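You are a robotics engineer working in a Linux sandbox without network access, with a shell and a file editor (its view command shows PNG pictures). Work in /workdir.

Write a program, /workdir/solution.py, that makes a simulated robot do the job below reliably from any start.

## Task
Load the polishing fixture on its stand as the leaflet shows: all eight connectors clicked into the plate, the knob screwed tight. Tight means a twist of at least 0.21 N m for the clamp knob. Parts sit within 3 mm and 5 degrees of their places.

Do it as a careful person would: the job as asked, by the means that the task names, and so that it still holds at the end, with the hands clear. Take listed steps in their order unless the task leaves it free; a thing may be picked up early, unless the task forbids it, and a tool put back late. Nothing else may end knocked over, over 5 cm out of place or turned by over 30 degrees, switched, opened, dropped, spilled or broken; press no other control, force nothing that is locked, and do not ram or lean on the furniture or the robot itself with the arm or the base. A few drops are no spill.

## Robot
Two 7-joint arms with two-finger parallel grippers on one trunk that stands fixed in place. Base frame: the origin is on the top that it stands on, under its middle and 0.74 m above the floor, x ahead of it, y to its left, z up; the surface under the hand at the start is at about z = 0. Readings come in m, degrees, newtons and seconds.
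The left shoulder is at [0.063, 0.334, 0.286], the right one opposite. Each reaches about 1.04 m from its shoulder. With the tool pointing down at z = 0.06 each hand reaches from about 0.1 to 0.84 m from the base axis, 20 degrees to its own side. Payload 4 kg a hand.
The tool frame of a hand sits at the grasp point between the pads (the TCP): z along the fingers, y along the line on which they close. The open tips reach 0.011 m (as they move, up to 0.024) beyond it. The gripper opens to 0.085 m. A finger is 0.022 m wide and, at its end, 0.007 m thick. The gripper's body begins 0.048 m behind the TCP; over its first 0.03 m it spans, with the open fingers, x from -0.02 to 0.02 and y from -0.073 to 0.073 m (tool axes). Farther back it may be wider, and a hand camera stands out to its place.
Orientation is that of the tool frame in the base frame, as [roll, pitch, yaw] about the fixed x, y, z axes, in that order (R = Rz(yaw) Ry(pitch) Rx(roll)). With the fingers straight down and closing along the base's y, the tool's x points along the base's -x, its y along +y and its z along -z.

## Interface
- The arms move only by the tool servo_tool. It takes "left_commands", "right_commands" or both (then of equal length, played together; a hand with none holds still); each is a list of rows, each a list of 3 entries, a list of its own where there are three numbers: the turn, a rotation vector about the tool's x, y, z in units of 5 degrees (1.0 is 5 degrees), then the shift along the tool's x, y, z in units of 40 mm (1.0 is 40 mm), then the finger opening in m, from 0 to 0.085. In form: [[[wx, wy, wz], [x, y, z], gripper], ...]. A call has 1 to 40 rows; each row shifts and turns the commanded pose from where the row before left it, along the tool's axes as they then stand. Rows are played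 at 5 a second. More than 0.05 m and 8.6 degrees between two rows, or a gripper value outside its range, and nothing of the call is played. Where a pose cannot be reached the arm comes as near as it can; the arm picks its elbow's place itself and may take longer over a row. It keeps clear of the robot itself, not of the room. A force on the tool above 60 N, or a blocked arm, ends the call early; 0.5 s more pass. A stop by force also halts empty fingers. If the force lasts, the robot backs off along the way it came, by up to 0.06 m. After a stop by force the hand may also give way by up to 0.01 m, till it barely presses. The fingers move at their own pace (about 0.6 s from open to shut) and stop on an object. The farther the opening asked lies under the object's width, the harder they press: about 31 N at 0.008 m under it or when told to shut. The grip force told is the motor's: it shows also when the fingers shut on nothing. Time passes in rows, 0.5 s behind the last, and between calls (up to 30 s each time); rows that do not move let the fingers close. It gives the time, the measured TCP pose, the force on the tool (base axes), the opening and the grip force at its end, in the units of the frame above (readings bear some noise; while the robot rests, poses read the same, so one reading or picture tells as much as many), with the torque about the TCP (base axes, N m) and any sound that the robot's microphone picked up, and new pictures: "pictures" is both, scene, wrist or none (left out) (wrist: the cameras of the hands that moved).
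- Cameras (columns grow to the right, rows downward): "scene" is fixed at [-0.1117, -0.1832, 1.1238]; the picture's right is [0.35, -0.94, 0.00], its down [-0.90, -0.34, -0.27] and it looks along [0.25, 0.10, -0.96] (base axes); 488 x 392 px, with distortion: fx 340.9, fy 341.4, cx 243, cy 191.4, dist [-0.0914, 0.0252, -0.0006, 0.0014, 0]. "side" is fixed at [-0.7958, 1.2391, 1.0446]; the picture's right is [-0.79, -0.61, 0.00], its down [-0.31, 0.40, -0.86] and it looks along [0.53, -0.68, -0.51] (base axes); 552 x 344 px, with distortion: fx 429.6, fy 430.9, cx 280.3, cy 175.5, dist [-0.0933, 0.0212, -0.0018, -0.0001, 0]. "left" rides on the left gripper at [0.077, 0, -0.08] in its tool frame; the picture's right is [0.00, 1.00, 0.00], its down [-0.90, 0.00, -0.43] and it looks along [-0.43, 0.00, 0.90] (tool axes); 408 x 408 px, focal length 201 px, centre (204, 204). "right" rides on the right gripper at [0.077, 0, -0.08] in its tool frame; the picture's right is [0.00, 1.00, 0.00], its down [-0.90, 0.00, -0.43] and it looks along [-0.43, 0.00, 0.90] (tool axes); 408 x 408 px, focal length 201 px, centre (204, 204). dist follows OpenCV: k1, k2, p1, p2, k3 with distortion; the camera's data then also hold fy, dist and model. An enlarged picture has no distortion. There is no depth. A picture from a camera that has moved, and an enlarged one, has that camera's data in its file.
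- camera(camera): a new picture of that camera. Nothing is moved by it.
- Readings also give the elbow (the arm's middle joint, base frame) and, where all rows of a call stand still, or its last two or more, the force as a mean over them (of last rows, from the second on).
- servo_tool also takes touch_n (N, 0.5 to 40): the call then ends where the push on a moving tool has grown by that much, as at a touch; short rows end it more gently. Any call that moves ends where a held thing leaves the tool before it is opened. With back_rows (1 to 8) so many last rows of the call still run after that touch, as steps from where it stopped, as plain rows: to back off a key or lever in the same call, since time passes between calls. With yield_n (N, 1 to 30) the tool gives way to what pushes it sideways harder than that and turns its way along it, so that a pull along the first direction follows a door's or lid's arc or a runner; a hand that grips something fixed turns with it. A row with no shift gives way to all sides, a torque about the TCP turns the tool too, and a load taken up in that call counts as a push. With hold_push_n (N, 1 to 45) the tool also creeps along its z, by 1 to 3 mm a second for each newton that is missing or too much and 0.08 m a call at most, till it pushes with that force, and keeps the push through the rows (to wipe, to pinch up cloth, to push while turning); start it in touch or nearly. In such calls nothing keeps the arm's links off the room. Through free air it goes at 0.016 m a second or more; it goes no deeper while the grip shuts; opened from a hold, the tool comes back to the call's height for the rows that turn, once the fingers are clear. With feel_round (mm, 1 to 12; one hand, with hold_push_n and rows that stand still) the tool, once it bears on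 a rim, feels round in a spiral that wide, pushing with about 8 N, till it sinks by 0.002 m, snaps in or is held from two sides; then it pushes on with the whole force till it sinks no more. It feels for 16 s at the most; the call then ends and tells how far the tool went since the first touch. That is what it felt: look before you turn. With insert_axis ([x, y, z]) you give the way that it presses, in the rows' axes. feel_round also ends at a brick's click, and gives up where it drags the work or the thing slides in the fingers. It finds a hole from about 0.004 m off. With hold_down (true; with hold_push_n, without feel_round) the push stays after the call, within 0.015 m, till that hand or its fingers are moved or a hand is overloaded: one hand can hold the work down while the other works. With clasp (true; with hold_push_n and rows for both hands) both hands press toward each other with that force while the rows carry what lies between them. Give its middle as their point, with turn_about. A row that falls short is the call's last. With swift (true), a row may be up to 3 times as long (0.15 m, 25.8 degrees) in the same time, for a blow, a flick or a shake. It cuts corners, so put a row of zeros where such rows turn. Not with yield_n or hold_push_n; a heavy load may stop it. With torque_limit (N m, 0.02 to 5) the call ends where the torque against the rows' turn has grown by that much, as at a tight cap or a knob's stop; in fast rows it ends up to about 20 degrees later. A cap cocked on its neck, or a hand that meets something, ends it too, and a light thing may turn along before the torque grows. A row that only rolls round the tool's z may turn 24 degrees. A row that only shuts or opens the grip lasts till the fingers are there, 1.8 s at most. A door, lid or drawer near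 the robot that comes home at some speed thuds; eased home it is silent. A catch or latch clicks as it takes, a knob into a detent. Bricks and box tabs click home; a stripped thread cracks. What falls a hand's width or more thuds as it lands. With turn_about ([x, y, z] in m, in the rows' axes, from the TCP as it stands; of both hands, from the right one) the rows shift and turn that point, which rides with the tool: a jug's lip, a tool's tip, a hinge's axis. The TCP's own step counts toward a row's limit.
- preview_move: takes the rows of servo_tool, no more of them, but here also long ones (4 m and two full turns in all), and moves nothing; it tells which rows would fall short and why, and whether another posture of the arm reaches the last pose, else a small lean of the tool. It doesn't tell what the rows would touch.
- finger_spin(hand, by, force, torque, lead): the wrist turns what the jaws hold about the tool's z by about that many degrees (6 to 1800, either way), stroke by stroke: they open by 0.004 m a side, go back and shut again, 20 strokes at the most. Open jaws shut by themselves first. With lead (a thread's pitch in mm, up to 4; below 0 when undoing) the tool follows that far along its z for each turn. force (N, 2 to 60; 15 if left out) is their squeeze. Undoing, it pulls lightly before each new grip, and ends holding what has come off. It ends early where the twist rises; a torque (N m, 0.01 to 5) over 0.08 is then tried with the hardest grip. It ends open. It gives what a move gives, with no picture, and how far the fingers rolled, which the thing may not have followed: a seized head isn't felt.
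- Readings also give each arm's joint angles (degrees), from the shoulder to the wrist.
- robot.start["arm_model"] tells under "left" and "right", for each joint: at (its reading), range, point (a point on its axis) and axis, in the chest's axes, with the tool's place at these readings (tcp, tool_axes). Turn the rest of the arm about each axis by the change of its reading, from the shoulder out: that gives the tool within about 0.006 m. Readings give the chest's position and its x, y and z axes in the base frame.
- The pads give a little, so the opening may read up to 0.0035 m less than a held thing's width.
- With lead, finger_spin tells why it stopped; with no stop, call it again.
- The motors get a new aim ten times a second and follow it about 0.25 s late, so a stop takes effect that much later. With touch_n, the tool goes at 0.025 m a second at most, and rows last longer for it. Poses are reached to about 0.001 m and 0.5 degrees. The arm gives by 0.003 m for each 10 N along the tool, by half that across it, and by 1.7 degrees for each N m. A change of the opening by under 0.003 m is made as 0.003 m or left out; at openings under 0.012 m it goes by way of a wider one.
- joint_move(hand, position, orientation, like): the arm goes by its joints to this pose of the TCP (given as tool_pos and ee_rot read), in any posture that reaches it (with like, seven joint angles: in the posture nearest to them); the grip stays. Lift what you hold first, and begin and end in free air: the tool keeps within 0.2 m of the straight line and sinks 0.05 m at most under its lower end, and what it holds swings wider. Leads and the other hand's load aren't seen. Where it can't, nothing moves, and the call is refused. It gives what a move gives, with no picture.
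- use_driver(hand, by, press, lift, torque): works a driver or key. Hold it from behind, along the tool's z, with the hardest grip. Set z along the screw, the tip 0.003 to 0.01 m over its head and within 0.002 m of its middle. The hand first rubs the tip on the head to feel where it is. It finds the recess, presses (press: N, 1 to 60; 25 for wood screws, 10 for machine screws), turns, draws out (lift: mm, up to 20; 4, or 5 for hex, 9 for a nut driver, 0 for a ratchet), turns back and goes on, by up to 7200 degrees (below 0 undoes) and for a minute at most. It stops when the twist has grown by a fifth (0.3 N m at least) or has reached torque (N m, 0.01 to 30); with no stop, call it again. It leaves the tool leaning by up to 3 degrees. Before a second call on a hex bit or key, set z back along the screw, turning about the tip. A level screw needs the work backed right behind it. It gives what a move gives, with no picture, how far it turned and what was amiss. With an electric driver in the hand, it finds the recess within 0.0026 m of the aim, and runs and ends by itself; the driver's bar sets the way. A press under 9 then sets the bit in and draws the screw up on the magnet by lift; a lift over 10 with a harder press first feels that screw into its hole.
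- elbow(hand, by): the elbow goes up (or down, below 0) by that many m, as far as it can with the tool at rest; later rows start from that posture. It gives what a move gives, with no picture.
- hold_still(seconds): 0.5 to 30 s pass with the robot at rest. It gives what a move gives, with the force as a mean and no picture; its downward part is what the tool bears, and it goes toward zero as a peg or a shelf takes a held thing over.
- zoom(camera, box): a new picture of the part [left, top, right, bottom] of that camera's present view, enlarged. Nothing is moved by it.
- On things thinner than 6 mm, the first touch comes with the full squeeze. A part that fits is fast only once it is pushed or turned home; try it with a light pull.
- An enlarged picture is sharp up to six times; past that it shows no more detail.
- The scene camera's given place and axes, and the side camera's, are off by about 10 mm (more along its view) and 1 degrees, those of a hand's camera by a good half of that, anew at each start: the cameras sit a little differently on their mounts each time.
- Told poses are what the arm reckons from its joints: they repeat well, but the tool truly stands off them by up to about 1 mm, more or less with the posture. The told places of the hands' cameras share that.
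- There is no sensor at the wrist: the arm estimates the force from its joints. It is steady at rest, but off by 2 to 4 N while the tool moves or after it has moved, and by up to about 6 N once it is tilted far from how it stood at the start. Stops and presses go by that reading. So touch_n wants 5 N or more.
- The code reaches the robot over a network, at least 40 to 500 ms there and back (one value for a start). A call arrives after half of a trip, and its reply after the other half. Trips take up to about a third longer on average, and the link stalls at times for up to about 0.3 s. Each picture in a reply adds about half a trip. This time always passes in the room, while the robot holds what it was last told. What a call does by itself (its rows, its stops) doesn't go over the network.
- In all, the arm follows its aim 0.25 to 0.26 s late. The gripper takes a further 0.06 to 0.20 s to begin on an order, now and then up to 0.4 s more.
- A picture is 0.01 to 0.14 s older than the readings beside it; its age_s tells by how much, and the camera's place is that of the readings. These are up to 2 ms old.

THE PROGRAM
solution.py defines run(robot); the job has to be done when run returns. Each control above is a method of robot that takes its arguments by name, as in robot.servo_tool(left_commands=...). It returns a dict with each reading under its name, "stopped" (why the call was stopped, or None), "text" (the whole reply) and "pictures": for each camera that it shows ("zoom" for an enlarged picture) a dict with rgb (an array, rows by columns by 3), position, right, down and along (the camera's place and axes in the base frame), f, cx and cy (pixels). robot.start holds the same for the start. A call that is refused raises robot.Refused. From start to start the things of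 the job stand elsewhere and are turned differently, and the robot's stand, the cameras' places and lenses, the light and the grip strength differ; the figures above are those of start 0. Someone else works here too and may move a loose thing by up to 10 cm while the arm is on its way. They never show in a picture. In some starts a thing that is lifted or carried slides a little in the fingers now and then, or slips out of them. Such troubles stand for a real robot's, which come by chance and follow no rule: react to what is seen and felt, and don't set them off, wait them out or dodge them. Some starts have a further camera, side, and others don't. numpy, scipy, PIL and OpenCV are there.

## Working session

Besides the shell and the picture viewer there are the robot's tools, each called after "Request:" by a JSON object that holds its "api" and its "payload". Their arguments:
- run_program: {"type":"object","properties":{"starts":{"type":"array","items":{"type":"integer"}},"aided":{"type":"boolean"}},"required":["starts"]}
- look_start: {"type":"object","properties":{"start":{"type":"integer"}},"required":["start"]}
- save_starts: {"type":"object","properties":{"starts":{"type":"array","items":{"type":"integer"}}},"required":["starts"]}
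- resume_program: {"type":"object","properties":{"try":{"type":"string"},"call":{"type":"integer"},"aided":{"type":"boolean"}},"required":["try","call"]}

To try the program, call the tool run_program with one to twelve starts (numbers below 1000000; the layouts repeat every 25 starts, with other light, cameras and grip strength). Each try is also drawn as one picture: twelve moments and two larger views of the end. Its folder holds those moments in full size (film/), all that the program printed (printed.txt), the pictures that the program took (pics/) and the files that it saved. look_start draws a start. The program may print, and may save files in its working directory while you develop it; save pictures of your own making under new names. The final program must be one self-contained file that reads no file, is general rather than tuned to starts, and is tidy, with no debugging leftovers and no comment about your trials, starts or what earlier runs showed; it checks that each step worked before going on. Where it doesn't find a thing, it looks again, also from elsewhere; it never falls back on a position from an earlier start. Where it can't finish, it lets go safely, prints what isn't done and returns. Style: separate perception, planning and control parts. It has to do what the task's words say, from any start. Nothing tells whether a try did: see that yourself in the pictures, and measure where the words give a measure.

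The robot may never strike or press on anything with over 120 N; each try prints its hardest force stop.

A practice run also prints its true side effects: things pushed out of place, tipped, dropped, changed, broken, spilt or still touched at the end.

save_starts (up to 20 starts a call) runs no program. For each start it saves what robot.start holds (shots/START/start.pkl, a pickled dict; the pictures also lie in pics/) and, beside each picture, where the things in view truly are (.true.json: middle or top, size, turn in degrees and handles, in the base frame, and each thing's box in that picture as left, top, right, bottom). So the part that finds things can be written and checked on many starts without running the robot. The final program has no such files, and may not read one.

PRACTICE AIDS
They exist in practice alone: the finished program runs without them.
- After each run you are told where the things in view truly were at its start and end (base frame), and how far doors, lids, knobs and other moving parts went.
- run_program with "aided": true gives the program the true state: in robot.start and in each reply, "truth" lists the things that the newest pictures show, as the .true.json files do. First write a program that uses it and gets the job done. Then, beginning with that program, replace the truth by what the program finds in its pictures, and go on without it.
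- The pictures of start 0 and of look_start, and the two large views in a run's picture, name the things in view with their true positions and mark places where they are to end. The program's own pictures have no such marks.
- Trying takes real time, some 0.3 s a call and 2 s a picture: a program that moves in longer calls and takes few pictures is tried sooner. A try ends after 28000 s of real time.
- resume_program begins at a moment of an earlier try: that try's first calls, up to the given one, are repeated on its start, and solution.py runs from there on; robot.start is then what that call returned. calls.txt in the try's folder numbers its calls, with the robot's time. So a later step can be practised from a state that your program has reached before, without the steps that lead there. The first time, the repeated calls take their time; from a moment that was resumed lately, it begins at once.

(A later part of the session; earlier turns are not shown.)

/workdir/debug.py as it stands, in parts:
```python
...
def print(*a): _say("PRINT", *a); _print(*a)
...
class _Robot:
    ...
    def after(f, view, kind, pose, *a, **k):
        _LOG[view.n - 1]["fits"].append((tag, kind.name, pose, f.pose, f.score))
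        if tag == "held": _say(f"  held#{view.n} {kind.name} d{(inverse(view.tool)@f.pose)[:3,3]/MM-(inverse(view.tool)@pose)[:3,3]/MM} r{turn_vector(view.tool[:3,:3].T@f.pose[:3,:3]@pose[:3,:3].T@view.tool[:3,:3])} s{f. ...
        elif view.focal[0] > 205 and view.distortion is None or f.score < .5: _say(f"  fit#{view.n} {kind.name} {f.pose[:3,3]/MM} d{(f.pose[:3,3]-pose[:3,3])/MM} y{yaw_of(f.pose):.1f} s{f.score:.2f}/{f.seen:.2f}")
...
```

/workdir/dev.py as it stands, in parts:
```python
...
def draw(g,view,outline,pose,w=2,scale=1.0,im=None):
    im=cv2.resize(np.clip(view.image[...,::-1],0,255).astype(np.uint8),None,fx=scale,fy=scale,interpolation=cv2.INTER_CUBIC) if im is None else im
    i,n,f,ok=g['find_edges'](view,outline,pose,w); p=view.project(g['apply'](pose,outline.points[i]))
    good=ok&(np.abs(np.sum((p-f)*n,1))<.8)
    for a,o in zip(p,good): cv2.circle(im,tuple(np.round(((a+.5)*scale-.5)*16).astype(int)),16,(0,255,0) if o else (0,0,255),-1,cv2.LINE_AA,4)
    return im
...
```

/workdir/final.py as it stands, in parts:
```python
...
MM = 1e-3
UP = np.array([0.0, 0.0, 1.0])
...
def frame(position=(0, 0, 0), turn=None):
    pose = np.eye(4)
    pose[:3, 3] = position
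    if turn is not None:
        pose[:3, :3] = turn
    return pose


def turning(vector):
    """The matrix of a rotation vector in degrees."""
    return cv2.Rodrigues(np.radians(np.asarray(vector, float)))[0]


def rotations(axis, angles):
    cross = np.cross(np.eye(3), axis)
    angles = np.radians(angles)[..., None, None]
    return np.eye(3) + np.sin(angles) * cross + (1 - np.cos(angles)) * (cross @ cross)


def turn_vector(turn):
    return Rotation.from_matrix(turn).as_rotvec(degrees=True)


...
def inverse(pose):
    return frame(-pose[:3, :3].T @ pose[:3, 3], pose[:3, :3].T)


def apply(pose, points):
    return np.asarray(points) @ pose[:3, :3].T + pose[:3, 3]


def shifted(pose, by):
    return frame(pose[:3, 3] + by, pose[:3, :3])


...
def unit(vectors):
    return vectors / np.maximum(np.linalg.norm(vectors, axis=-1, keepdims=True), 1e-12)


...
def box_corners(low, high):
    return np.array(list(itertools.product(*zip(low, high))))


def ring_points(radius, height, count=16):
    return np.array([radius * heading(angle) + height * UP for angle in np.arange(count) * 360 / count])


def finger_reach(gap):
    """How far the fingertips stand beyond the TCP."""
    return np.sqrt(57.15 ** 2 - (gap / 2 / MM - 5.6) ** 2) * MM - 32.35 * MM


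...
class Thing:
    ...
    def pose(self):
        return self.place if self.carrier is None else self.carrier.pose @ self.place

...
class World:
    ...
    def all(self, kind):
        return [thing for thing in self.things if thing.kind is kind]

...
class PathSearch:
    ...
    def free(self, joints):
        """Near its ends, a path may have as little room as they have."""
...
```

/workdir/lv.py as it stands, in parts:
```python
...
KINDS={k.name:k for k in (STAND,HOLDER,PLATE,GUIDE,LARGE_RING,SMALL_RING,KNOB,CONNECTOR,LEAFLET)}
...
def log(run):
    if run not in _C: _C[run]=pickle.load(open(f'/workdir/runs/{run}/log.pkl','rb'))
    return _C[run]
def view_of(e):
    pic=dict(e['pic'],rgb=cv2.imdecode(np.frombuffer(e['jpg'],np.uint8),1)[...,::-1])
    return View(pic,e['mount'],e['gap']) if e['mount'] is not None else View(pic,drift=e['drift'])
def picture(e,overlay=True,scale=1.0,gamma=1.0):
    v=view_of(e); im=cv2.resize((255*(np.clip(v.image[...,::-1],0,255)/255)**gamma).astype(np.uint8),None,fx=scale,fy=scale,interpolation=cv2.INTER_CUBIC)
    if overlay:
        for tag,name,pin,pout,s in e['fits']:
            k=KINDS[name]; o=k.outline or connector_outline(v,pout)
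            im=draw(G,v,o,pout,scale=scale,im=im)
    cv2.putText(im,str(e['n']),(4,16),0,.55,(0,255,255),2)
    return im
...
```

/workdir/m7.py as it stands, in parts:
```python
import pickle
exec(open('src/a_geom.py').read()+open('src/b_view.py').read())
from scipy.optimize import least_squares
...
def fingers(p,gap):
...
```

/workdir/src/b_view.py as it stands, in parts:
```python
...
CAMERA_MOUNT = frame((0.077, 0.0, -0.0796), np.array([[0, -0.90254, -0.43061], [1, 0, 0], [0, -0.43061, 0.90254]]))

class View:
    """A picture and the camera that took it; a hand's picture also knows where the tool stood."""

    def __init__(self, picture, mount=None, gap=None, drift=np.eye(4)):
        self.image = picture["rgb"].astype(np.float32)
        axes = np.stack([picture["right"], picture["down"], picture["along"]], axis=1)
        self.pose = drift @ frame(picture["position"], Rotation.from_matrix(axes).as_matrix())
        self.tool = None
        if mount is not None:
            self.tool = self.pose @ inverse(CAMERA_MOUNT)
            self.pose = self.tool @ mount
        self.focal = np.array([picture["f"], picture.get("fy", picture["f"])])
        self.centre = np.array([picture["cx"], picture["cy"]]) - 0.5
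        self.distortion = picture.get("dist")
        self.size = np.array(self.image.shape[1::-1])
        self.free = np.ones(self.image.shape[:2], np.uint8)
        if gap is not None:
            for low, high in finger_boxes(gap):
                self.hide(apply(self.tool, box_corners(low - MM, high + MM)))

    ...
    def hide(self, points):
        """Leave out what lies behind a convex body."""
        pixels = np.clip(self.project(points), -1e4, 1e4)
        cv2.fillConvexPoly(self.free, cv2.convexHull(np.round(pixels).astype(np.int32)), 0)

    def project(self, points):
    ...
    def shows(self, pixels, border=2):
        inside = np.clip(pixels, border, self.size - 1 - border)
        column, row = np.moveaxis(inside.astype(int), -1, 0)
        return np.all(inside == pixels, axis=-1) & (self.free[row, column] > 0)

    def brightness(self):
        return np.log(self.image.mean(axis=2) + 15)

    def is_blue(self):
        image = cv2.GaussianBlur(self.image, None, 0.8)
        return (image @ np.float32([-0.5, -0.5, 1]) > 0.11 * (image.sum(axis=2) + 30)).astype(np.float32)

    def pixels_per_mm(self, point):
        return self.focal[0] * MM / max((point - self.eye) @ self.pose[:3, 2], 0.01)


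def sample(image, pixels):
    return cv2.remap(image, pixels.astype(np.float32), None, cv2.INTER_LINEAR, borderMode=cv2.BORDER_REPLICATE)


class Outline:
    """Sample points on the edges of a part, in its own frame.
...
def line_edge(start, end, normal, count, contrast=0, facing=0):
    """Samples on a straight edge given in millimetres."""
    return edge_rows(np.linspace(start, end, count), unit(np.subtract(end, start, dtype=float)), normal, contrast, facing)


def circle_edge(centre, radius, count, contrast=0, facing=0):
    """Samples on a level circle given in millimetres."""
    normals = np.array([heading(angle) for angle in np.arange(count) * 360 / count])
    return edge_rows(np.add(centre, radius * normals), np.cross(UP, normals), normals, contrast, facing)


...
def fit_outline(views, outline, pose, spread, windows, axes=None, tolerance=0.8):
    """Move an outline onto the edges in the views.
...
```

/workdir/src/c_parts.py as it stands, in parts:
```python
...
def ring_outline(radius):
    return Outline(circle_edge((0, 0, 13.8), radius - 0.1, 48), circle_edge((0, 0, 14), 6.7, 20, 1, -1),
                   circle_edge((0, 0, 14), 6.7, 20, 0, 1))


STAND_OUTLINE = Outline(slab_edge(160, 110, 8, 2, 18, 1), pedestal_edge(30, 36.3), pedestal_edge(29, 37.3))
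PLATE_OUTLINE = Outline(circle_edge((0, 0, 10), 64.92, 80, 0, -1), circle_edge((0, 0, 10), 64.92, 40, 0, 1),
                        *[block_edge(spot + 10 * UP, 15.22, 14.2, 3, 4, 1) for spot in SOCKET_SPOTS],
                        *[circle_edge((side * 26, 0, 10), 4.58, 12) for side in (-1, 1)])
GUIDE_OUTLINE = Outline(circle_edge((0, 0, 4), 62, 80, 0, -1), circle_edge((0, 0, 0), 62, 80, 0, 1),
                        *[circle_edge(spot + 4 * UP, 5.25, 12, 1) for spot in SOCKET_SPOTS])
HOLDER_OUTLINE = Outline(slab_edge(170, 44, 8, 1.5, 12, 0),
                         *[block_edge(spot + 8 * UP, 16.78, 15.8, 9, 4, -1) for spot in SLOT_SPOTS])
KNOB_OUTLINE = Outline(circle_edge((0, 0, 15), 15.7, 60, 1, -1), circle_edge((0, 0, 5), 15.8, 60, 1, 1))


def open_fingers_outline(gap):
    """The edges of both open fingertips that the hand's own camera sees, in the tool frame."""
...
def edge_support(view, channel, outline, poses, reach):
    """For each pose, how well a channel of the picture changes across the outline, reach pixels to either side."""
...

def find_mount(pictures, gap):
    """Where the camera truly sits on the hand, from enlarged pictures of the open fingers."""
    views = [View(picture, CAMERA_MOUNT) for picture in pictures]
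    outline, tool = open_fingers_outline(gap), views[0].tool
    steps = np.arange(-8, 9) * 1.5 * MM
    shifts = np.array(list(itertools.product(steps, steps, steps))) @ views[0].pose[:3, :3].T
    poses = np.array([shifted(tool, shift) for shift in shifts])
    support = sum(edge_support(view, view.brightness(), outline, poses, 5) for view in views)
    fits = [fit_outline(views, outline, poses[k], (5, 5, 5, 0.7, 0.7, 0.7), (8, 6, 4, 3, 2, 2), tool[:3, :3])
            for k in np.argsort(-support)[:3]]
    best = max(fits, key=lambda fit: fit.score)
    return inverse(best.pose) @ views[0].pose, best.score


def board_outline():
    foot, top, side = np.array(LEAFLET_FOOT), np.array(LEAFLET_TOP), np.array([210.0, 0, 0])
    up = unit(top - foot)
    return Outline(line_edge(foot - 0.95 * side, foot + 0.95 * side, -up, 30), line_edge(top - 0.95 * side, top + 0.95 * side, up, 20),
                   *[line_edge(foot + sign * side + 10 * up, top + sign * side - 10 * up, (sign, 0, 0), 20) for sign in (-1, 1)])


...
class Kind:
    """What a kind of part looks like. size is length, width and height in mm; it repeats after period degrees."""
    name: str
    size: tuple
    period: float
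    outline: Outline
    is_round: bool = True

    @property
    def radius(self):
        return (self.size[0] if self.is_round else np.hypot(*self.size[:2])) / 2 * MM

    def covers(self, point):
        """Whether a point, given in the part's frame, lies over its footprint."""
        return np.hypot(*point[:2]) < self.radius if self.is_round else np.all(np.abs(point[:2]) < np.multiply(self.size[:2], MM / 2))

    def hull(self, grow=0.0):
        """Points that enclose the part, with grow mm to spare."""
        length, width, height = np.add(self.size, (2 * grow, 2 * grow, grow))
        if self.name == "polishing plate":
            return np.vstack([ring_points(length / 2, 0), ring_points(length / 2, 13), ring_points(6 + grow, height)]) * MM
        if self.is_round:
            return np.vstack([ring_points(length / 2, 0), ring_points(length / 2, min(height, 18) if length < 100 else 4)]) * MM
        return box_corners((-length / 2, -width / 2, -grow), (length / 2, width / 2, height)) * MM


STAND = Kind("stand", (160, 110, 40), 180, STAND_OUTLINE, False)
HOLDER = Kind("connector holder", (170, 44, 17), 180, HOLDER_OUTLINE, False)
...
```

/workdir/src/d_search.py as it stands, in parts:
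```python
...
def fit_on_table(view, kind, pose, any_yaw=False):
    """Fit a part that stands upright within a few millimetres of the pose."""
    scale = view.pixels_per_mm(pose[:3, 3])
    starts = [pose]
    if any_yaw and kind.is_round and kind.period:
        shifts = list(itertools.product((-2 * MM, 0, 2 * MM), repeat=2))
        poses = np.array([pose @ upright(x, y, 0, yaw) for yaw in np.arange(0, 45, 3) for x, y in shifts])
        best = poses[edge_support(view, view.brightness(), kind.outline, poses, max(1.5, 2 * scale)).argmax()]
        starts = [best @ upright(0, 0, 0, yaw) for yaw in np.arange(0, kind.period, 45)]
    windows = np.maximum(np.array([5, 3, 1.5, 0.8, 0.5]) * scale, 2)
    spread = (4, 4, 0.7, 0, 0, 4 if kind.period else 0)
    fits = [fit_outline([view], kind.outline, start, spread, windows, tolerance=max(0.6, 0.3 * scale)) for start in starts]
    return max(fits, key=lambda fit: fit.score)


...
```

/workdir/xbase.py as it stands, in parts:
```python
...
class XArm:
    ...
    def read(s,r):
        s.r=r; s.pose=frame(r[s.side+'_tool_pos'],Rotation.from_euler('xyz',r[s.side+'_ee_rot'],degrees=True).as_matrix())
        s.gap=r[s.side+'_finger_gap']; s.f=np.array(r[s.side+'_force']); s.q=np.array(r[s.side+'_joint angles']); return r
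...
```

```bash
cd /workdir && mkdir -p old && cp -r src old/src_012 && python3 - <<'EOF'
import re
def sub(path, old, new, count=1):
    s=open(path).read(); assert old in s, (path, old[:60]); open(path,'w').write(s.replace(old,new,count))
# ---- view
sub('src/b_view.py','''class View:
    """A picture and the camera that took it; a hand's picture also knows where the tool stood."""

    def __init__(self, picture, mount=None, gap=None, drift=np.eye(4)):
        self.image = picture["rgb"].astype(np.float32)
        axes = np.stack([picture["right"], picture["down"], picture["along"]], axis=1)
        self.pose = drift @ frame(picture["position"], Rotation.from_matrix(axes).as_matrix())
        self.tool = None
        if mount is not None:
            self.tool = self.pose @ inverse(CAMERA_MOUNT)
            self.pose = self.tool @ mount
''','''def told_pose(picture):
    axes = np.stack([picture["right"], picture["down"], picture["along"]], axis=1)
    return frame(picture["position"], Rotation.from_matrix(axes).as_matrix())


class View:
    """A picture and the pose of its camera; a hand's picture also knows the tool's pose and the fingers' gap."""

    def __init__(self, picture, pose, tool=None, gap=None):
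        self.image = picture["rgb"].astype(np.float32)
        self.pose, self.tool, self.gap = pose, tool, gap
''')
sub('src/c_parts.py','''def find_mount(pictures, gap):
    """Where the camera truly sits on the hand, from enlarged pictures of the open fingers."""
    views = [View(picture, CAMERA_MOUNT) for picture in pictures]
    outline, tool = open_fingers_outline(gap), views[0].tool
''','''def find_mount(views):
    """Where the camera truly sits on the hand, from enlarged views of the open fingers."""
    outline, tool = open_fingers_outline(views[0].gap), views[0].tool
    for view in views:
        view.free[:] = 1
''')
sub('src/c_parts.py','''KNOB_OUTLINE = Outline(circle_edge((0, 0, 15), 15.7, 60, 1, -1), circle_edge((0, 0, 5), 15.8, 60, 1, 1))
''','''KNOB_OUTLINE = Outline(circle_edge((0, 0, 14), 15.5, 60, 1, -1), circle_edge((0, 0, 6), 15.85, 60, 1, 1))
KNOB_CAP_OUTLINE = Outline(circle_edge((0, 0, 17.4), 12.3, 40), circle_edge((0, 0, 16.2), 13.52, 40), circle_edge((0, 0, 6), 15.85, 30, 1, 1))
''')
sub('src/c_parts.py','''    """What a kind of part looks like. size is length, width and height in mm; it repeats after period degrees."""
    name: str
    size: tuple
    period: float
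    outline: Outline
    is_round: bool = True
''','''    """What a kind of part looks like.

    size is its length, width and height in mm, and it repeats after period degrees. A round part's
    profile lists radii and heights that enclose it. Its edges stray from its outline by rough mm.
    """
    name: str
    size: tuple
    period: float
    outline: Outline
    profile: tuple = ()
    rough: float = 0.3

    @property
    def is_round(self):
        return bool(self.profile)
''')
sub('src/c_parts.py','''        length, width, height = np.add(self.size, (2 * grow, 2 * grow, grow))
        if self.name == "polishing plate":
            return np.vstack([ring_points(length / 2, 0), ring_points(length / 2, 13), ring_points(6 + grow, height)]) * MM
        if self.is_round:
            return np.vstack([ring_points(length / 2, 0), ring_points(length / 2, min(height, 18) if length < 100 else 4)]) * MM
''','''        if self.is_round:
            return np.vstack([ring_points(radius + grow, height) for radius, height in self.profile]) * MM
        length, width, height = np.add(self.size, (2 * grow, 2 * grow, grow))
''')
s=open('src/c_parts.py').read(); i=s.index('STAND = Kind(')
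open('src/c_parts.py','w').write(s[:i]+'''STAND = Kind("stand", (160, 110, 40), 180, STAND_OUTLINE)
HOLDER = Kind("connector holder", (170, 44, 17), 180, HOLDER_OUTLINE)
PLATE = Kind("polishing plate", (130, 130, 95), 180, PLATE_OUTLINE, ((65, 0), (65, 13), (6, 95)))
GUIDE = Kind("boot guide", (124, 124, 28.5), 45, GUIDE_OUTLINE, ((62, 0), (62, 4), (15, 28.5)))
LARGE_RING = Kind("large ring weight", (56, 56, 14), 0, ring_outline(28), ((28, 0), (28, 14)))
SMALL_RING = Kind("small ring weight", (42, 42, 14), 0, ring_outline(21), ((21, 0), (21, 14)))
KNOB = Kind("clamp knob", (32, 32, 18), 0, KNOB_OUTLINE, ((16, 0), (16, 18)), 0.5)
CONNECTOR = Kind("connector", (9, 8, 55), 180, None)
LEAFLET = Kind("leaflet", (420, 193, 265), 360, board_outline())
''')
sub('src/d_search.py','tolerance=max(0.6, 0.3 * scale)','tolerance=max(0.6, kind.rough * scale)')

open('src/d2_conn.py','w').write('''

CONNECTOR_BODY = np.vstack([box_corners((-2.6, -2.1, 0), (2.6, 2.1, 1)), box_corners((-3.8, -3.3, 24), (3.8, 3.3, 25)),
                            box_corners((-4.5, -3.5, 1.9), (4.5, 3.5, 24.3)), box_corners((-4, -4, 1.9), (4, 4, 24.3))])
CONNECTOR_BOOT = np.vstack([ring_points(4.0, 26), ring_points(3.9, 34), ring_points(1.8, 55)])


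def connector_outline(view, pose):
    """The silhouette of a connector's body and boot tip as this view sees it."""
    eye = apply(inverse(pose), view.eye) / MM

    def pixels(points):
        return view.project(apply(pose, points * MM)).astype(np.float32)

    rows = []
    for piece, other in ((CONNECTOR_BODY, CONNECTOR_BOOT), (CONNECTOR_BOOT, CONNECTOR_BODY)):
        corners, cover = piece[cv2.convexHull(pixels(piece), returnPoints=False)[:, 0]], cv2.convexHull(pixels(other))
        for start, end in zip(corners, np.roll(corners, 1, axis=0)):
            count = round(np.linalg.norm(end - start) / (1.8 if abs(end[2] - start[2]) > 5 else 0.7))
            if count and (piece is CONNECTOR_BODY or start[2] == end[2] == 55):
                normal, inset = unit(np.cross(end - start, eye - start)), (end - start) / count / 2
                edge = line_edge(start + inset, end - inset, normal * np.sign(normal @ (start - piece.mean(axis=0))), count)
                rows += [row for row, pixel in zip(edge, pixels(edge[:, :3])) if cv2.pointPolygonTest(cover, tuple(map(float, pixel)), True) < -2]
    return Outline(*rows)


def shows_connector(view, pose):
    """Whether the view is blue all along a connector at this pose; None if it can't see there."""
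    pixels = view.project(apply(pose, np.outer(np.linspace(14, 42, 15), UP) * MM))
    pixels = pixels[view.shows(pixels)]
    return bool(sample(view.is_blue(), pixels[None]).mean() > 0.7) if len(pixels) > 5 else None


def slid_poses(tool, pose, step):
    """The poses of a held part after it has slid sideways and down (mm) and swung between the pads, and those three amounts."""
    pads = frame(apply(tool, (0, 0, 0.018)), np.column_stack([np.cross(UP, tool[:3, 1]), tool[:3, 1], -UP]))
    ranges = np.arange(-6, 6.1, step), np.arange(-8, 16.1, step), np.arange(-10, 10.1, step) * 3
    slides = np.stack(np.meshgrid(*ranges), axis=-1).reshape(-1, 3)
    moves = np.tile(np.eye(4), (len(slides), 1, 1))
    moves[:, :3, :3], moves[:, [0, 2], 3] = rotations(np.eye(3)[1], slides[:, 2]), slides[:, :2] * MM
    return pads @ moves @ np.linalg.inv(pads) @ pose, slides


def fit_between_pads(view, outline, pose, reach, twist, has_slid):
    """One view hardly tells a part's depth, so its height and its swing are kept unless it has slid."""
    scale = view.pixels_per_mm(pose[:3, 3])
    windows = np.maximum(np.array([reach, 0.6 * reach, 0.7, 0.4, 0.3]) * scale, 2)
    axes = np.column_stack([unit(np.cross(UP, view.tool[:3, 1])), view.tool[:3, 1], UP])
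    return fit_outline([view], outline, pose, (1.5, 0.8, 1.5 * has_slid, 1.0, 3 * has_slid, twist), windows, axes, max(0.7, 0.2 * scale))


def connector_support(view, poses):
    """For each pose, how well the blue between the fingers begins and ends where that connector would."""
    eye, step = apply(inverse(view.tool), view.eye), 0.05
    bearings = np.arange(15, 75, step)
    pixels = view.project(apply(view.tool, np.outer(eye[2] + eye[0] / np.tan(np.radians(bearings)), UP)))[None]
    blue = sample(view.is_blue(), pixels)[0]
    slope = ndimage.gaussian_filter1d(np.log(sample(view.image, pixels)[0] + 15), 2, axis=0, order=1)
    edge = np.tanh(np.linalg.norm(slope, axis=1) / 0.06)
    edge = 0.3 * edge + 0.7 * ndimage.maximum_filter1d(edge, 15)
    local = inverse(view.tool) @ poses
    corners = np.vstack([CONNECTOR_BODY, CONNECTOR_BOOT[::4]]) * MM
    x, z = (local[:, axis, :3] @ corners.T + local[:, axis, 3:] - eye[axis] for axis in (0, 2))
    spans = np.clip((np.degrees(np.arctan2(-x, z)) - bearings[0]) / step, 15, len(bearings) - 16).astype(int)
    first, last, total = spans.min(axis=1), spans.max(axis=1), np.cumsum(blue)
    return 4 * (total[last] - total[first]) / (last - first + 1) + edge[first] + edge[last] - 0.7 * (blue[first - 14] + blue[last + 14])


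def fit_held_connector(view, pose, height_known):
    poses, slides = slid_poses(view.tool, pose, 0.5)
    steady = np.all(np.abs(slides) <= (0.5, 0, 0), axis=1)
    unlikely = 0.15 * np.linalg.norm(slides / (1.5, 6, 10), axis=1) + 0.65 * ~steady
    if height_known:
        unlikely = np.where(np.abs(poses[:, 2, 3] - pose[2, 3]) < 0.3 * MM, 0.02 * np.linalg.norm(slides / (1.5, 6, 10), axis=1), np.inf)
    start = poses[np.argmax(connector_support(view, poses) - unlikely)]
    view = copy.copy(view)
    view.free = np.ones_like(view.free)
    for side in (-1, 1):
        view.hide(apply(view.tool, [(x * MM, side * (view.gap / 2 + out * MM), finger_reach(view.gap) - back * MM)
                                    for x, back in ((-11, 36), (11, 36), (11, 2), (6, -0.5), (-11, 0)) for out in (-0.7, 7)]))
    return fit_between_pads(view, connector_outline(view, start), start, 1.2, 0.5, False)


def has_slid(before, after):
    """Whether two measures of a held part differ by more than their scatter."""
    return np.linalg.norm(after[:3, 3] - before[:3, 3]) > 1.6 * MM or np.linalg.norm(after[:3, 2] - before[:3, 2]) > np.radians(2.8)


def fit_held(view, kind, pose, height_known=False):
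    """Fit a part that was last seen at this pose in the fingers."""
    if kind is CONNECTOR:
        return fit_held_connector(view, pose, height_known)
    outline = KNOB_CAP_OUTLINE if kind is KNOB else kind.outline
    steady, slid = (fit_between_pads(view, outline, pose, 2.5, 2, free) for free in (False, True))
    if slid.score < 0.7:
        poses = slid_poses(view.tool, pose, 2)[0]
        support = edge_support(view, view.brightness(), outline, poses, max(1.5, 1.2 * view.pixels_per_mm(pose[:3, 3])))
        others = [fit_between_pads(view, outline, poses[k], 2.5, 2, True) for k in np.argsort(-support)[:8]]
        slid = max([slid, *others], key=lambda fit: fit.score + 0.1 * (fit is slid))
    return slid if has_slid(pose, slid.pose) and (slid.score > steady.score + 0.05 or has_slid(pose, steady.pose)) else steady
''')
EOF
python3 - <<'EOF'
s=open('/workdir/lv.py').read()
s=s.replace('''    return View(pic,e['mount'],e['gap']) if e['mount'] is not None else View(pic,drift=e['drift'])''','''    if 'pose' in e: return View(pic,e['pose'],e['tool'],e['gap'])
    if e['mount'] is None: return View(pic,e['drift']@told_pose(pic))
    T=told_pose(pic)@inverse(CAMERA_MOUNT); return View(pic,T@e['mount'],T,e['gap'])''').replace("o=k.outline or connector_outline(v,pout)","o=KNOB_CAP_OUTLINE if k is KNOB and tag=='held' else k.outline or connector_outline(v,pout)")
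open('/workdir/lv.py','w').write(s)
EOF
cat > m24.py <<'EOF'
from lv import *
for run in ('012_start0','012_start3'):
    place=None; lastn=0
    for e in log(run):
        for tag,name,pin,pout,s in e['fits']:
            if tag!='held' or run[-1]=='0' and e['n']>43: continue
            v=view_of(e)
            if e['n']>lastn+1: place=inverse(v.tool)@shifted(pin,(.00055,0,0))
            lastn=e['n']; pin=v.tool@place; t=time.time(); f=fit_held(v,KINDS[name],pin)
            print(run[-1],e['n'],name[:9],(f.pose[:3,3]-pin[:3,3])@v.tool[:3,:3]/MM,turn_vector(f.pose[:3,:3]@pin[:3,:3].T)@v.tool[:3,:3],f's{f.score:.2f}/{f.seen:.2f}',has_slid(pin,f.pose),f'{time.time()-t:.2f}s')
EOF
python3 m24.py
```

```text
0 23 polishing [ 0.02 -0.4   0.  ] [-0.08  0.   -0.02] s0.90/0.83 False 0.01s
0 24 polishing [ 0.01 -0.42  0.  ] [-0.11 -0.   -0.04] s0.93/0.83 False 0.01s
0 29 connector [-0.13 -0.13 -0.  ] [ 0.01  0.   -0.01] s0.58/0.46 False 0.13s
0 30 connector [ 0.1  -0.16  0.  ] [-0.01 -0.   -0.  ] s0.58/0.47 False 0.07s
0 35 connector [ 0.42 -0.13  0.  ] [ 0.04  0.   -0.02] s0.60/0.47 False 0.06s
0 36 connector [ 0.52 -0.1   0.01] [-0.02  0.   -0.01] s0.62/0.50 False 0.06s
0 41 connector [-0.43  0.1   0.  ] [-0.14 -0.    0.04] s0.62/0.45 False 0.06s
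0 42 connector [-0.37 -0.    0.  ] [ 0.01  0.   -0.01] s0.58/0.46 False 0.06s
0 43 connector [-0.31  0.06 -0.02] [-0.06 -0.    0.03] s0.60/0.45 False 0.06s
3 23 polishing [-0.31 -0.24  0.  ] [-0.08  0.   -0.11] s0.93/0.86 False 0.01s
3 24 polishing [-0.36 -0.29  0.  ] [-0.1  -0.   -0.11] s0.94/0.86 False 0.01s
3 29 connector [-0.25  0.1  -0.  ] [-0.02  0.    0.01] s0.60/0.43 False 0.09s
3 30 connector [-0.06  0.11 -0.  ] [-0.06 -0.    0.03] s0.60/0.45 False 0.06s
3 35 connector [-0.14  0.48 -0.  ] [ 0.01 -0.    0.03] s0.62/0.50 False 0.06s
3 36 connector [0.05 0.37 0.  ] [-0.01  0.    0.02] s0.62/0.50 False 0.06s
3 41 connector [-0.25  0.24  0.  ] [-0.12  0.    0.01] s0.63/0.51 False 0.06s
3 42 connector [-0.19  0.18 -0.01] [-0.09  0.    0.02] s0.63/0.52 False 0.06s
3 47 connector [-1.15  0.23  0.  ] [ 0.03 -0.   -0.02] s0.63/0.47 False 0.05s
3 48 connector [-1.06  0.17 -0.03] [ 0.05 -0.   -0.01] s0.63/0.48 False 0.05s
3 53 connector [-0.93  0.29 -0.  ] [ 0.04 -0.    0.01] s0.60/0.46 False 0.05s
3 54 connector [-0.83  0.23 -0.02] [ 0.05 -0.    0.  ] s0.56/0.47 False 0.06s
3 59 connector [-0.74  0.5   0.  ] [0.07 0.   0.01] s0.60/0.46 False 0.06s
3 60 connector [-0.58  0.44 -0.01] [0.06 0.   0.01] s0.60/0.47 False 0.06s
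3 65 connector [-0.01 -0.   -0.  ] [-0.06 -0.    0.02] s0.53/0.37 False 0.06s
3 66 connector [0.01 0.   0.  ] [-0.05  0.    0.02] s0.53/0.38 False 0.06s
3 71 connector [-0.1   0.52 -0.  ] [-0.21  0.    0.07] s0.64/0.54 False 0.06s
3 72 connector [0.08 0.47 0.  ] [-0.05  0.    0.05] s0.64/0.54 False 0.06s
3 77 boot guid [-1.2  -0.34  0.32] [ 0.09  0.   -0.11] s0.77/0.76 False 0.01s
3 78 boot guid [-1.16 -0.34  0.29] [ 0.05 -0.   -0.14] s0.80/0.76 False 0.01s
3 83 large rin [-0.66  0.38  0.18] [-0.1  -0.    0.05] s0.83/0.76 False 0.01s
3 84 large rin [-0.54  0.31  0.14] [-0.01 -0.   -0.04] s0.83/0.76 False 0.01s
3 89 small rin [-0.41  0.11 -0.  ] [-0.28  0.   -0.02] s0.62/0.76 False 0.07s
3 90 small rin [-0.28  0.14  0.  ] [ 0.   -0.   -0.01] s0.79/0.76 False 0.06s
3 95 clamp kno [-0.86  0.13  0.  ] [-0.12 -0.    0.03] s0.86/0.84 False 0.01s
3 96 clamp kno [-0.83  0.17 -0.03] [-0.23  0.    0.02] s0.81/0.84 False 0.01s
```

```bash
cd /workdir && cat > m25.py <<'EOF'
from lv import *
ims=[]
for run,n in (('012_start0',35),('012_start0',41),('012_start3',47),('012_start3',65),('012_start3',89),('012_start3',90)):
    e=log(run)[n-1]; v=view_of(e); tag,name,pin,pout,s=e['fits'][0]; k=KINDS[name]
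    f=fit_held(v,k,pin); o=k.outline or connector_outline(v,f.pose); sc=3 if k.outline else 4
    v.free[:]=1 if not k.outline else v.free
    im=draw(G,v,o,f.pose,scale=sc); c=v.project(apply(f.pose,[0,0,.03 if not k.outline else .01]))*sc
    ims.append(cv2.getRectSubPix(im,(250 if not k.outline else 520,640),tuple(map(float,c))))
cv2.imwrite('v/a.png',np.hstack(ims[:4]+ims[5:]))
EOF
python3 m25.py
```

```text
(no output)
```

View /workdir/v/a.png

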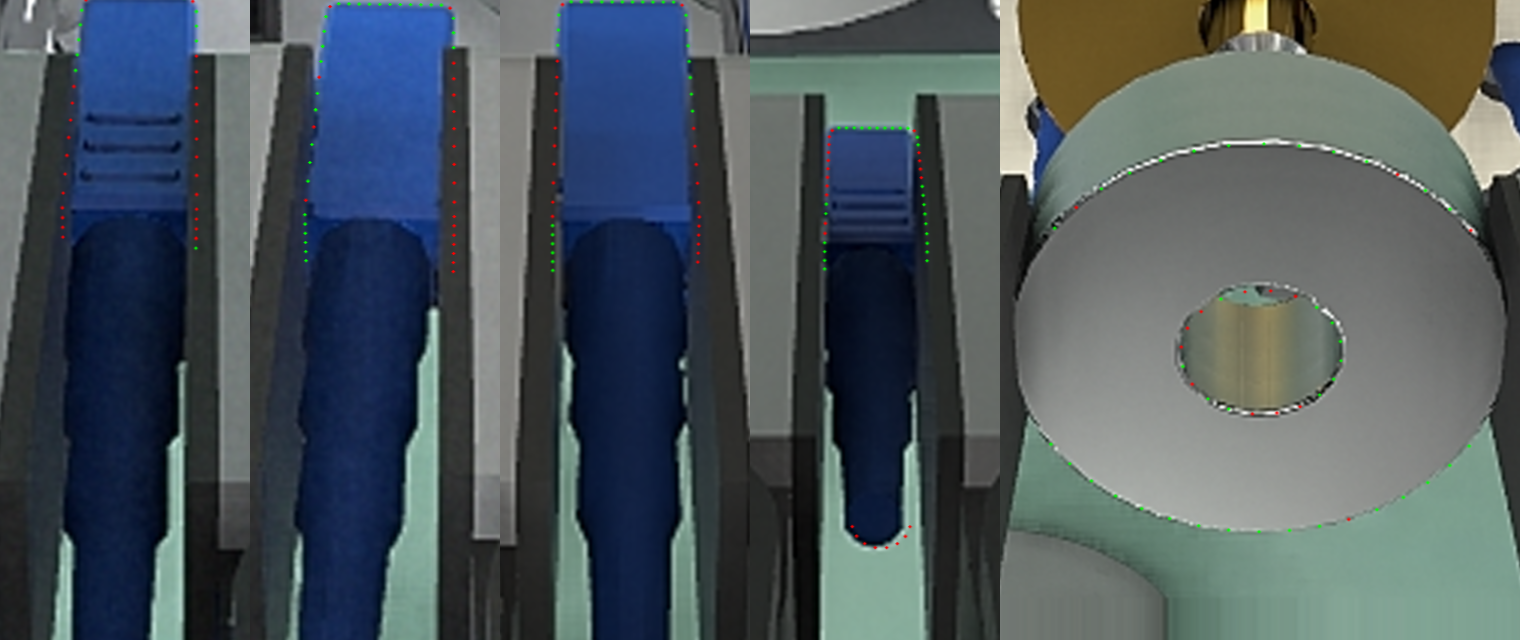

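```bash
cd /workdir && cat > m26.py <<'EOF'
from lv import *
rng=np.random.default_rng(0)
for run,ns in (('012_start0',(23,29,30,35,36,41,42)),('012_start3',(24,29,35,36,41,42,47,53,65,71,77,78,83,84,89,90,95,96))):
    for n in ns:
        e=log(run)[n-1]; v=view_of(e); tag,name,pin,pout,s=e['fits'][0]; k=KINDS[name]
        if log(run)[n-2]['fits'] and log(run)[n-2]['fits'][0][0]=='held':
            e0=log(run)[n-2]; pin=v.tool@inverse(view_of(e0).tool)@e0['fits'][0][2]
        T=fit_held(v,k,pin).pose; out=[]
        pads=frame(apply(v.tool,(0,0,.018)),np.column_stack([np.cross(UP,v.tool[:3,1]),v.tool[:3,1],-UP]))
        for sl in ((0,3,0),(0,7,0),(3,0,0),(0,0,8),(2,4,-10),(-2,5,15)):
            M=frame((sl[0]*MM,0,sl[1]*MM),turning((0,sl[2],0))); prior=pads@inverse(M)@inverse(pads)@T
            f=fit_held(v,k,prior); e1=(f.pose[:3,3]-T[:3,3])@pads[:3,:3]/MM; a1=turn_vector(f.pose[:3,:3]@T[:3,:3].T)@pads[:3,1]
            s=f"{e1[0]:.1f},{e1[2]:.1f},{a1:.0f}{'' if has_slid(prior,f.pose) else '!'}"
            if k is CONNECTOR:
                f=fit_held(v,k,shifted(f.pose,(T[2,3]-f.pose[2,3])*UP),True); e1=(f.pose[:3,3]-T[:3,3])@pads[:3,:3]/MM; a1=turn_vector(f.pose[:3,:3]@T[:3,:3].T)@pads[:3,1]
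                s+=f">{e1[0]:.1f},{a1:.0f}"
            out.append(s)
        print(run[-1],n,name[:6],' | '.join(out))
EOF
python3 m26.py
```

```text
0 23 polish -0.1,0.1,-0 | -0.1,0.2,-0 | -0.1,0.2,-0 | -0.1,0.2,-0 | -0.1,0.2,-0 | -0.1,0.2,-0
0 29 connec -0.1,-0.0,-1>-0.1,-1 | -0.1,-0.0,-1>-0.1,-1 | -2.1,3.6,2>-0.0,-1 | 0.2,-0.5,-2>-0.2,-2 | -1.5,2.5,1>-0.1,-2 | 2.1,-3.9,-4>-0.0,-1
0 30 connec 0.2,-0.5,-1>0.0,-0 | 0.5,-1.0,-1>-0.1,-1 | -1.7,3.1,1>-0.1,-1 | -0.0,0.0,-1>-0.0,-1 | -1.4,2.5,1>-0.0,-0 | 1.8,-3.4,-3>0.1,-0
0 35 connec 0.2,-0.5,-1>0.0,-0 | 0.5,-1.0,-1>0.0,-0 | -2.1,3.6,2>0.0,0 | -0.0,-0.0,-0>-0.0,-0 | -1.2,2.0,1>-0.0,-0 | 1.6,-2.9,-3>0.1,0
0 36 connec 2.8,-3.7,7>1.1,14 | 2.5,-3.2,7>1.1,14 | 1.7,-1.4,10>1.1,12 | 3.5,-5.1,6>1.2,13 | 1.6,-1.1,11>1.2,13 | 3.7,-5.7,5>1.2,12
0 41 connec -0.0,-0.0,-0>-0.0,-0 | 0.8,-1.5,-2>-0.0,-0 | -1.5,2.6,1>0.0,-0 | -0.0,-0.0,-1>-0.0,-1 | -1.8,3.1,2>0.1,-1 | 2.0,-3.5,-3>0.0,-0
0 42 connec 0.9,-1.0,3>0.2,3 | 1.4,-2.0,1>0.2,3 | -0.4,1.2,4>0.3,3 | 0.8,-1.0,2>0.3,4 | -0.4,1.2,4>0.3,4 | 2.2,-3.5,0>0.3,3
3 24 polish 0.1,-0.3,0 | 0.1,-0.2,0 | 0.1,-0.2,0 | 0.1,-0.2,0 | 0.1,-0.2,0 | 0.1,-0.2,0
3 29 connec 0.0,-0.0,0>0.0,0 | 0.5,-1.0,-1>0.0,0 | -1.9,3.1,2>0.0,0 | -0.0,-0.0,-0>-0.0,-0 | -1.2,2.0,1>-0.0,-0 | 2.0,-3.4,-3>0.1,0
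3 35 connec 0.2,-0.5,-2>0.0,-0 | 0.5,-1.0,-2>-0.1,-2 | -2.2,3.6,1>-0.0,-2 | 0.5,-1.0,-2>-0.0,-1 | -1.5,2.5,1>-0.0,-1 | 1.6,-2.9,-3>0.1,0
3 36 connec -0.3,0.5,0>0.0,0 | 0.5,-1.0,-1>0.0,0 | -2.0,3.5,2>0.0,0 | -0.0,0.0,-0>-0.0,-0 | -1.4,2.5,1>-0.0,-0 | 1.5,-2.9,-3>0.1,0
3 41 connec -0.0,0.0,0>-0.0,0 | 0.5,-1.0,-1>0.0,0 | -1.8,3.1,2>0.0,0 | -0.0,0.0,-0>-0.0,-0 | -1.5,2.5,1>-0.0,-0 | 1.9,-3.4,-3>0.1,0
3 42 connec 3.4,-4.4,9>1.2,17 | 3.4,-4.4,9>1.2,17 | 2.2,-1.7,13>1.4,17 | -0.9,1.0,-3>1.2,16 | 2.5,-2.3,13>1.4,16 | 1.5,-3.3,-6>-0.1,0
3 47 connec -0.0,0.0,-0>-0.0,-0 | 0.9,-1.5,-2>0.0,-0 | -1.6,2.6,1>0.0,-0 | -0.0,-0.0,-1>-0.0,-1 | -1.3,2.0,1>-0.0,-1 | 2.3,-4.0,-3>0.1,-0
3 53 connec 0.3,-0.5,-0>0.0,-0 | 0.3,-0.5,-0>0.0,-0 | -1.6,2.6,1>0.1,-0 | 0.3,-0.5,-1>0.1,1 | -0.9,1.6,1>0.0,-1 | 1.5,-2.5,-2>0.0,-0
3 65 connec 0.5,-1.6,-2!>-0.0,-0 | 0.7,-2.1,-2>-0.0,-0 | -2.2,6.2,1>0.1,-0 | -0.4,1.0,-1>-0.0,-1 | -0.4,0.9,-1>-0.0,-1 | 2.0,-5.7,-3>-0.0,-0
3 71 connec -0.4,0.5,-1>-0.1,-1 | 0.6,-1.5,-3>-0.1,-1 | -2.1,3.5,0>-0.1,-1 | -0.2,0.0,-2>-0.2,-2 | -1.5,2.5,-0>-0.1,-2 | 1.2,-2.4,-3>-0.1,-1
3 77 boot g -0.1,0.1,-0 | -0.1,0.1,-0 | -0.1,0.1,-0 | -0.1,0.1,-0 | -0.1,0.1,-0 | -0.1,0.1,-0
3 78 boot g -0.1,0.1,-0 | -0.1,0.1,-0 | -0.1,0.1,-0 | -0.2,0.1,-0 | -0.1,0.1,-0 | -0.1,0.1,-0
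3 83 large  0.4,-0.2,0 | 0.4,-0.2,0 | -1.2,0.7,-1 | -1.0,0.6,-1 | -1.3,0.8,-1 | 1.5,-0.9,1
3 84 large  1.0,-0.6,0 | 0.1,-0.1,-0 | -1.0,0.7,-1 | -0.9,0.6,-0 | -0.9,0.6,-0 | -1.2,0.7,-1
3 89 small  1.0,-1.1,2 | 0.3,-0.4,1 | -1.1,0.9,-0 | -0.8,0.7,0 | 0.2,-0.3,1 | 0.5,-0.6,1
3 90 small  0.1,-0.2,1 | 0.1,-0.2,1 | -1.1,0.9,0 | -1.1,0.9,-0 | -1.6,1.4,-0 | -1.3,1.1,-0
3 95 clamp  0.5,-0.5,0 | -0.1,0.1,-0 | -0.0,-0.0,-0 | -0.2,0.1,-0 | -0.2,0.1,-0 | 0.3,-0.3,0
3 96 clamp  0.5,-0.5,0 | 0.1,-0.1,-0 | -0.2,0.1,-0 | 0.1,-0.1,-0 | 0.1,-0.1,-0 | 0.4,-0.4,0
```

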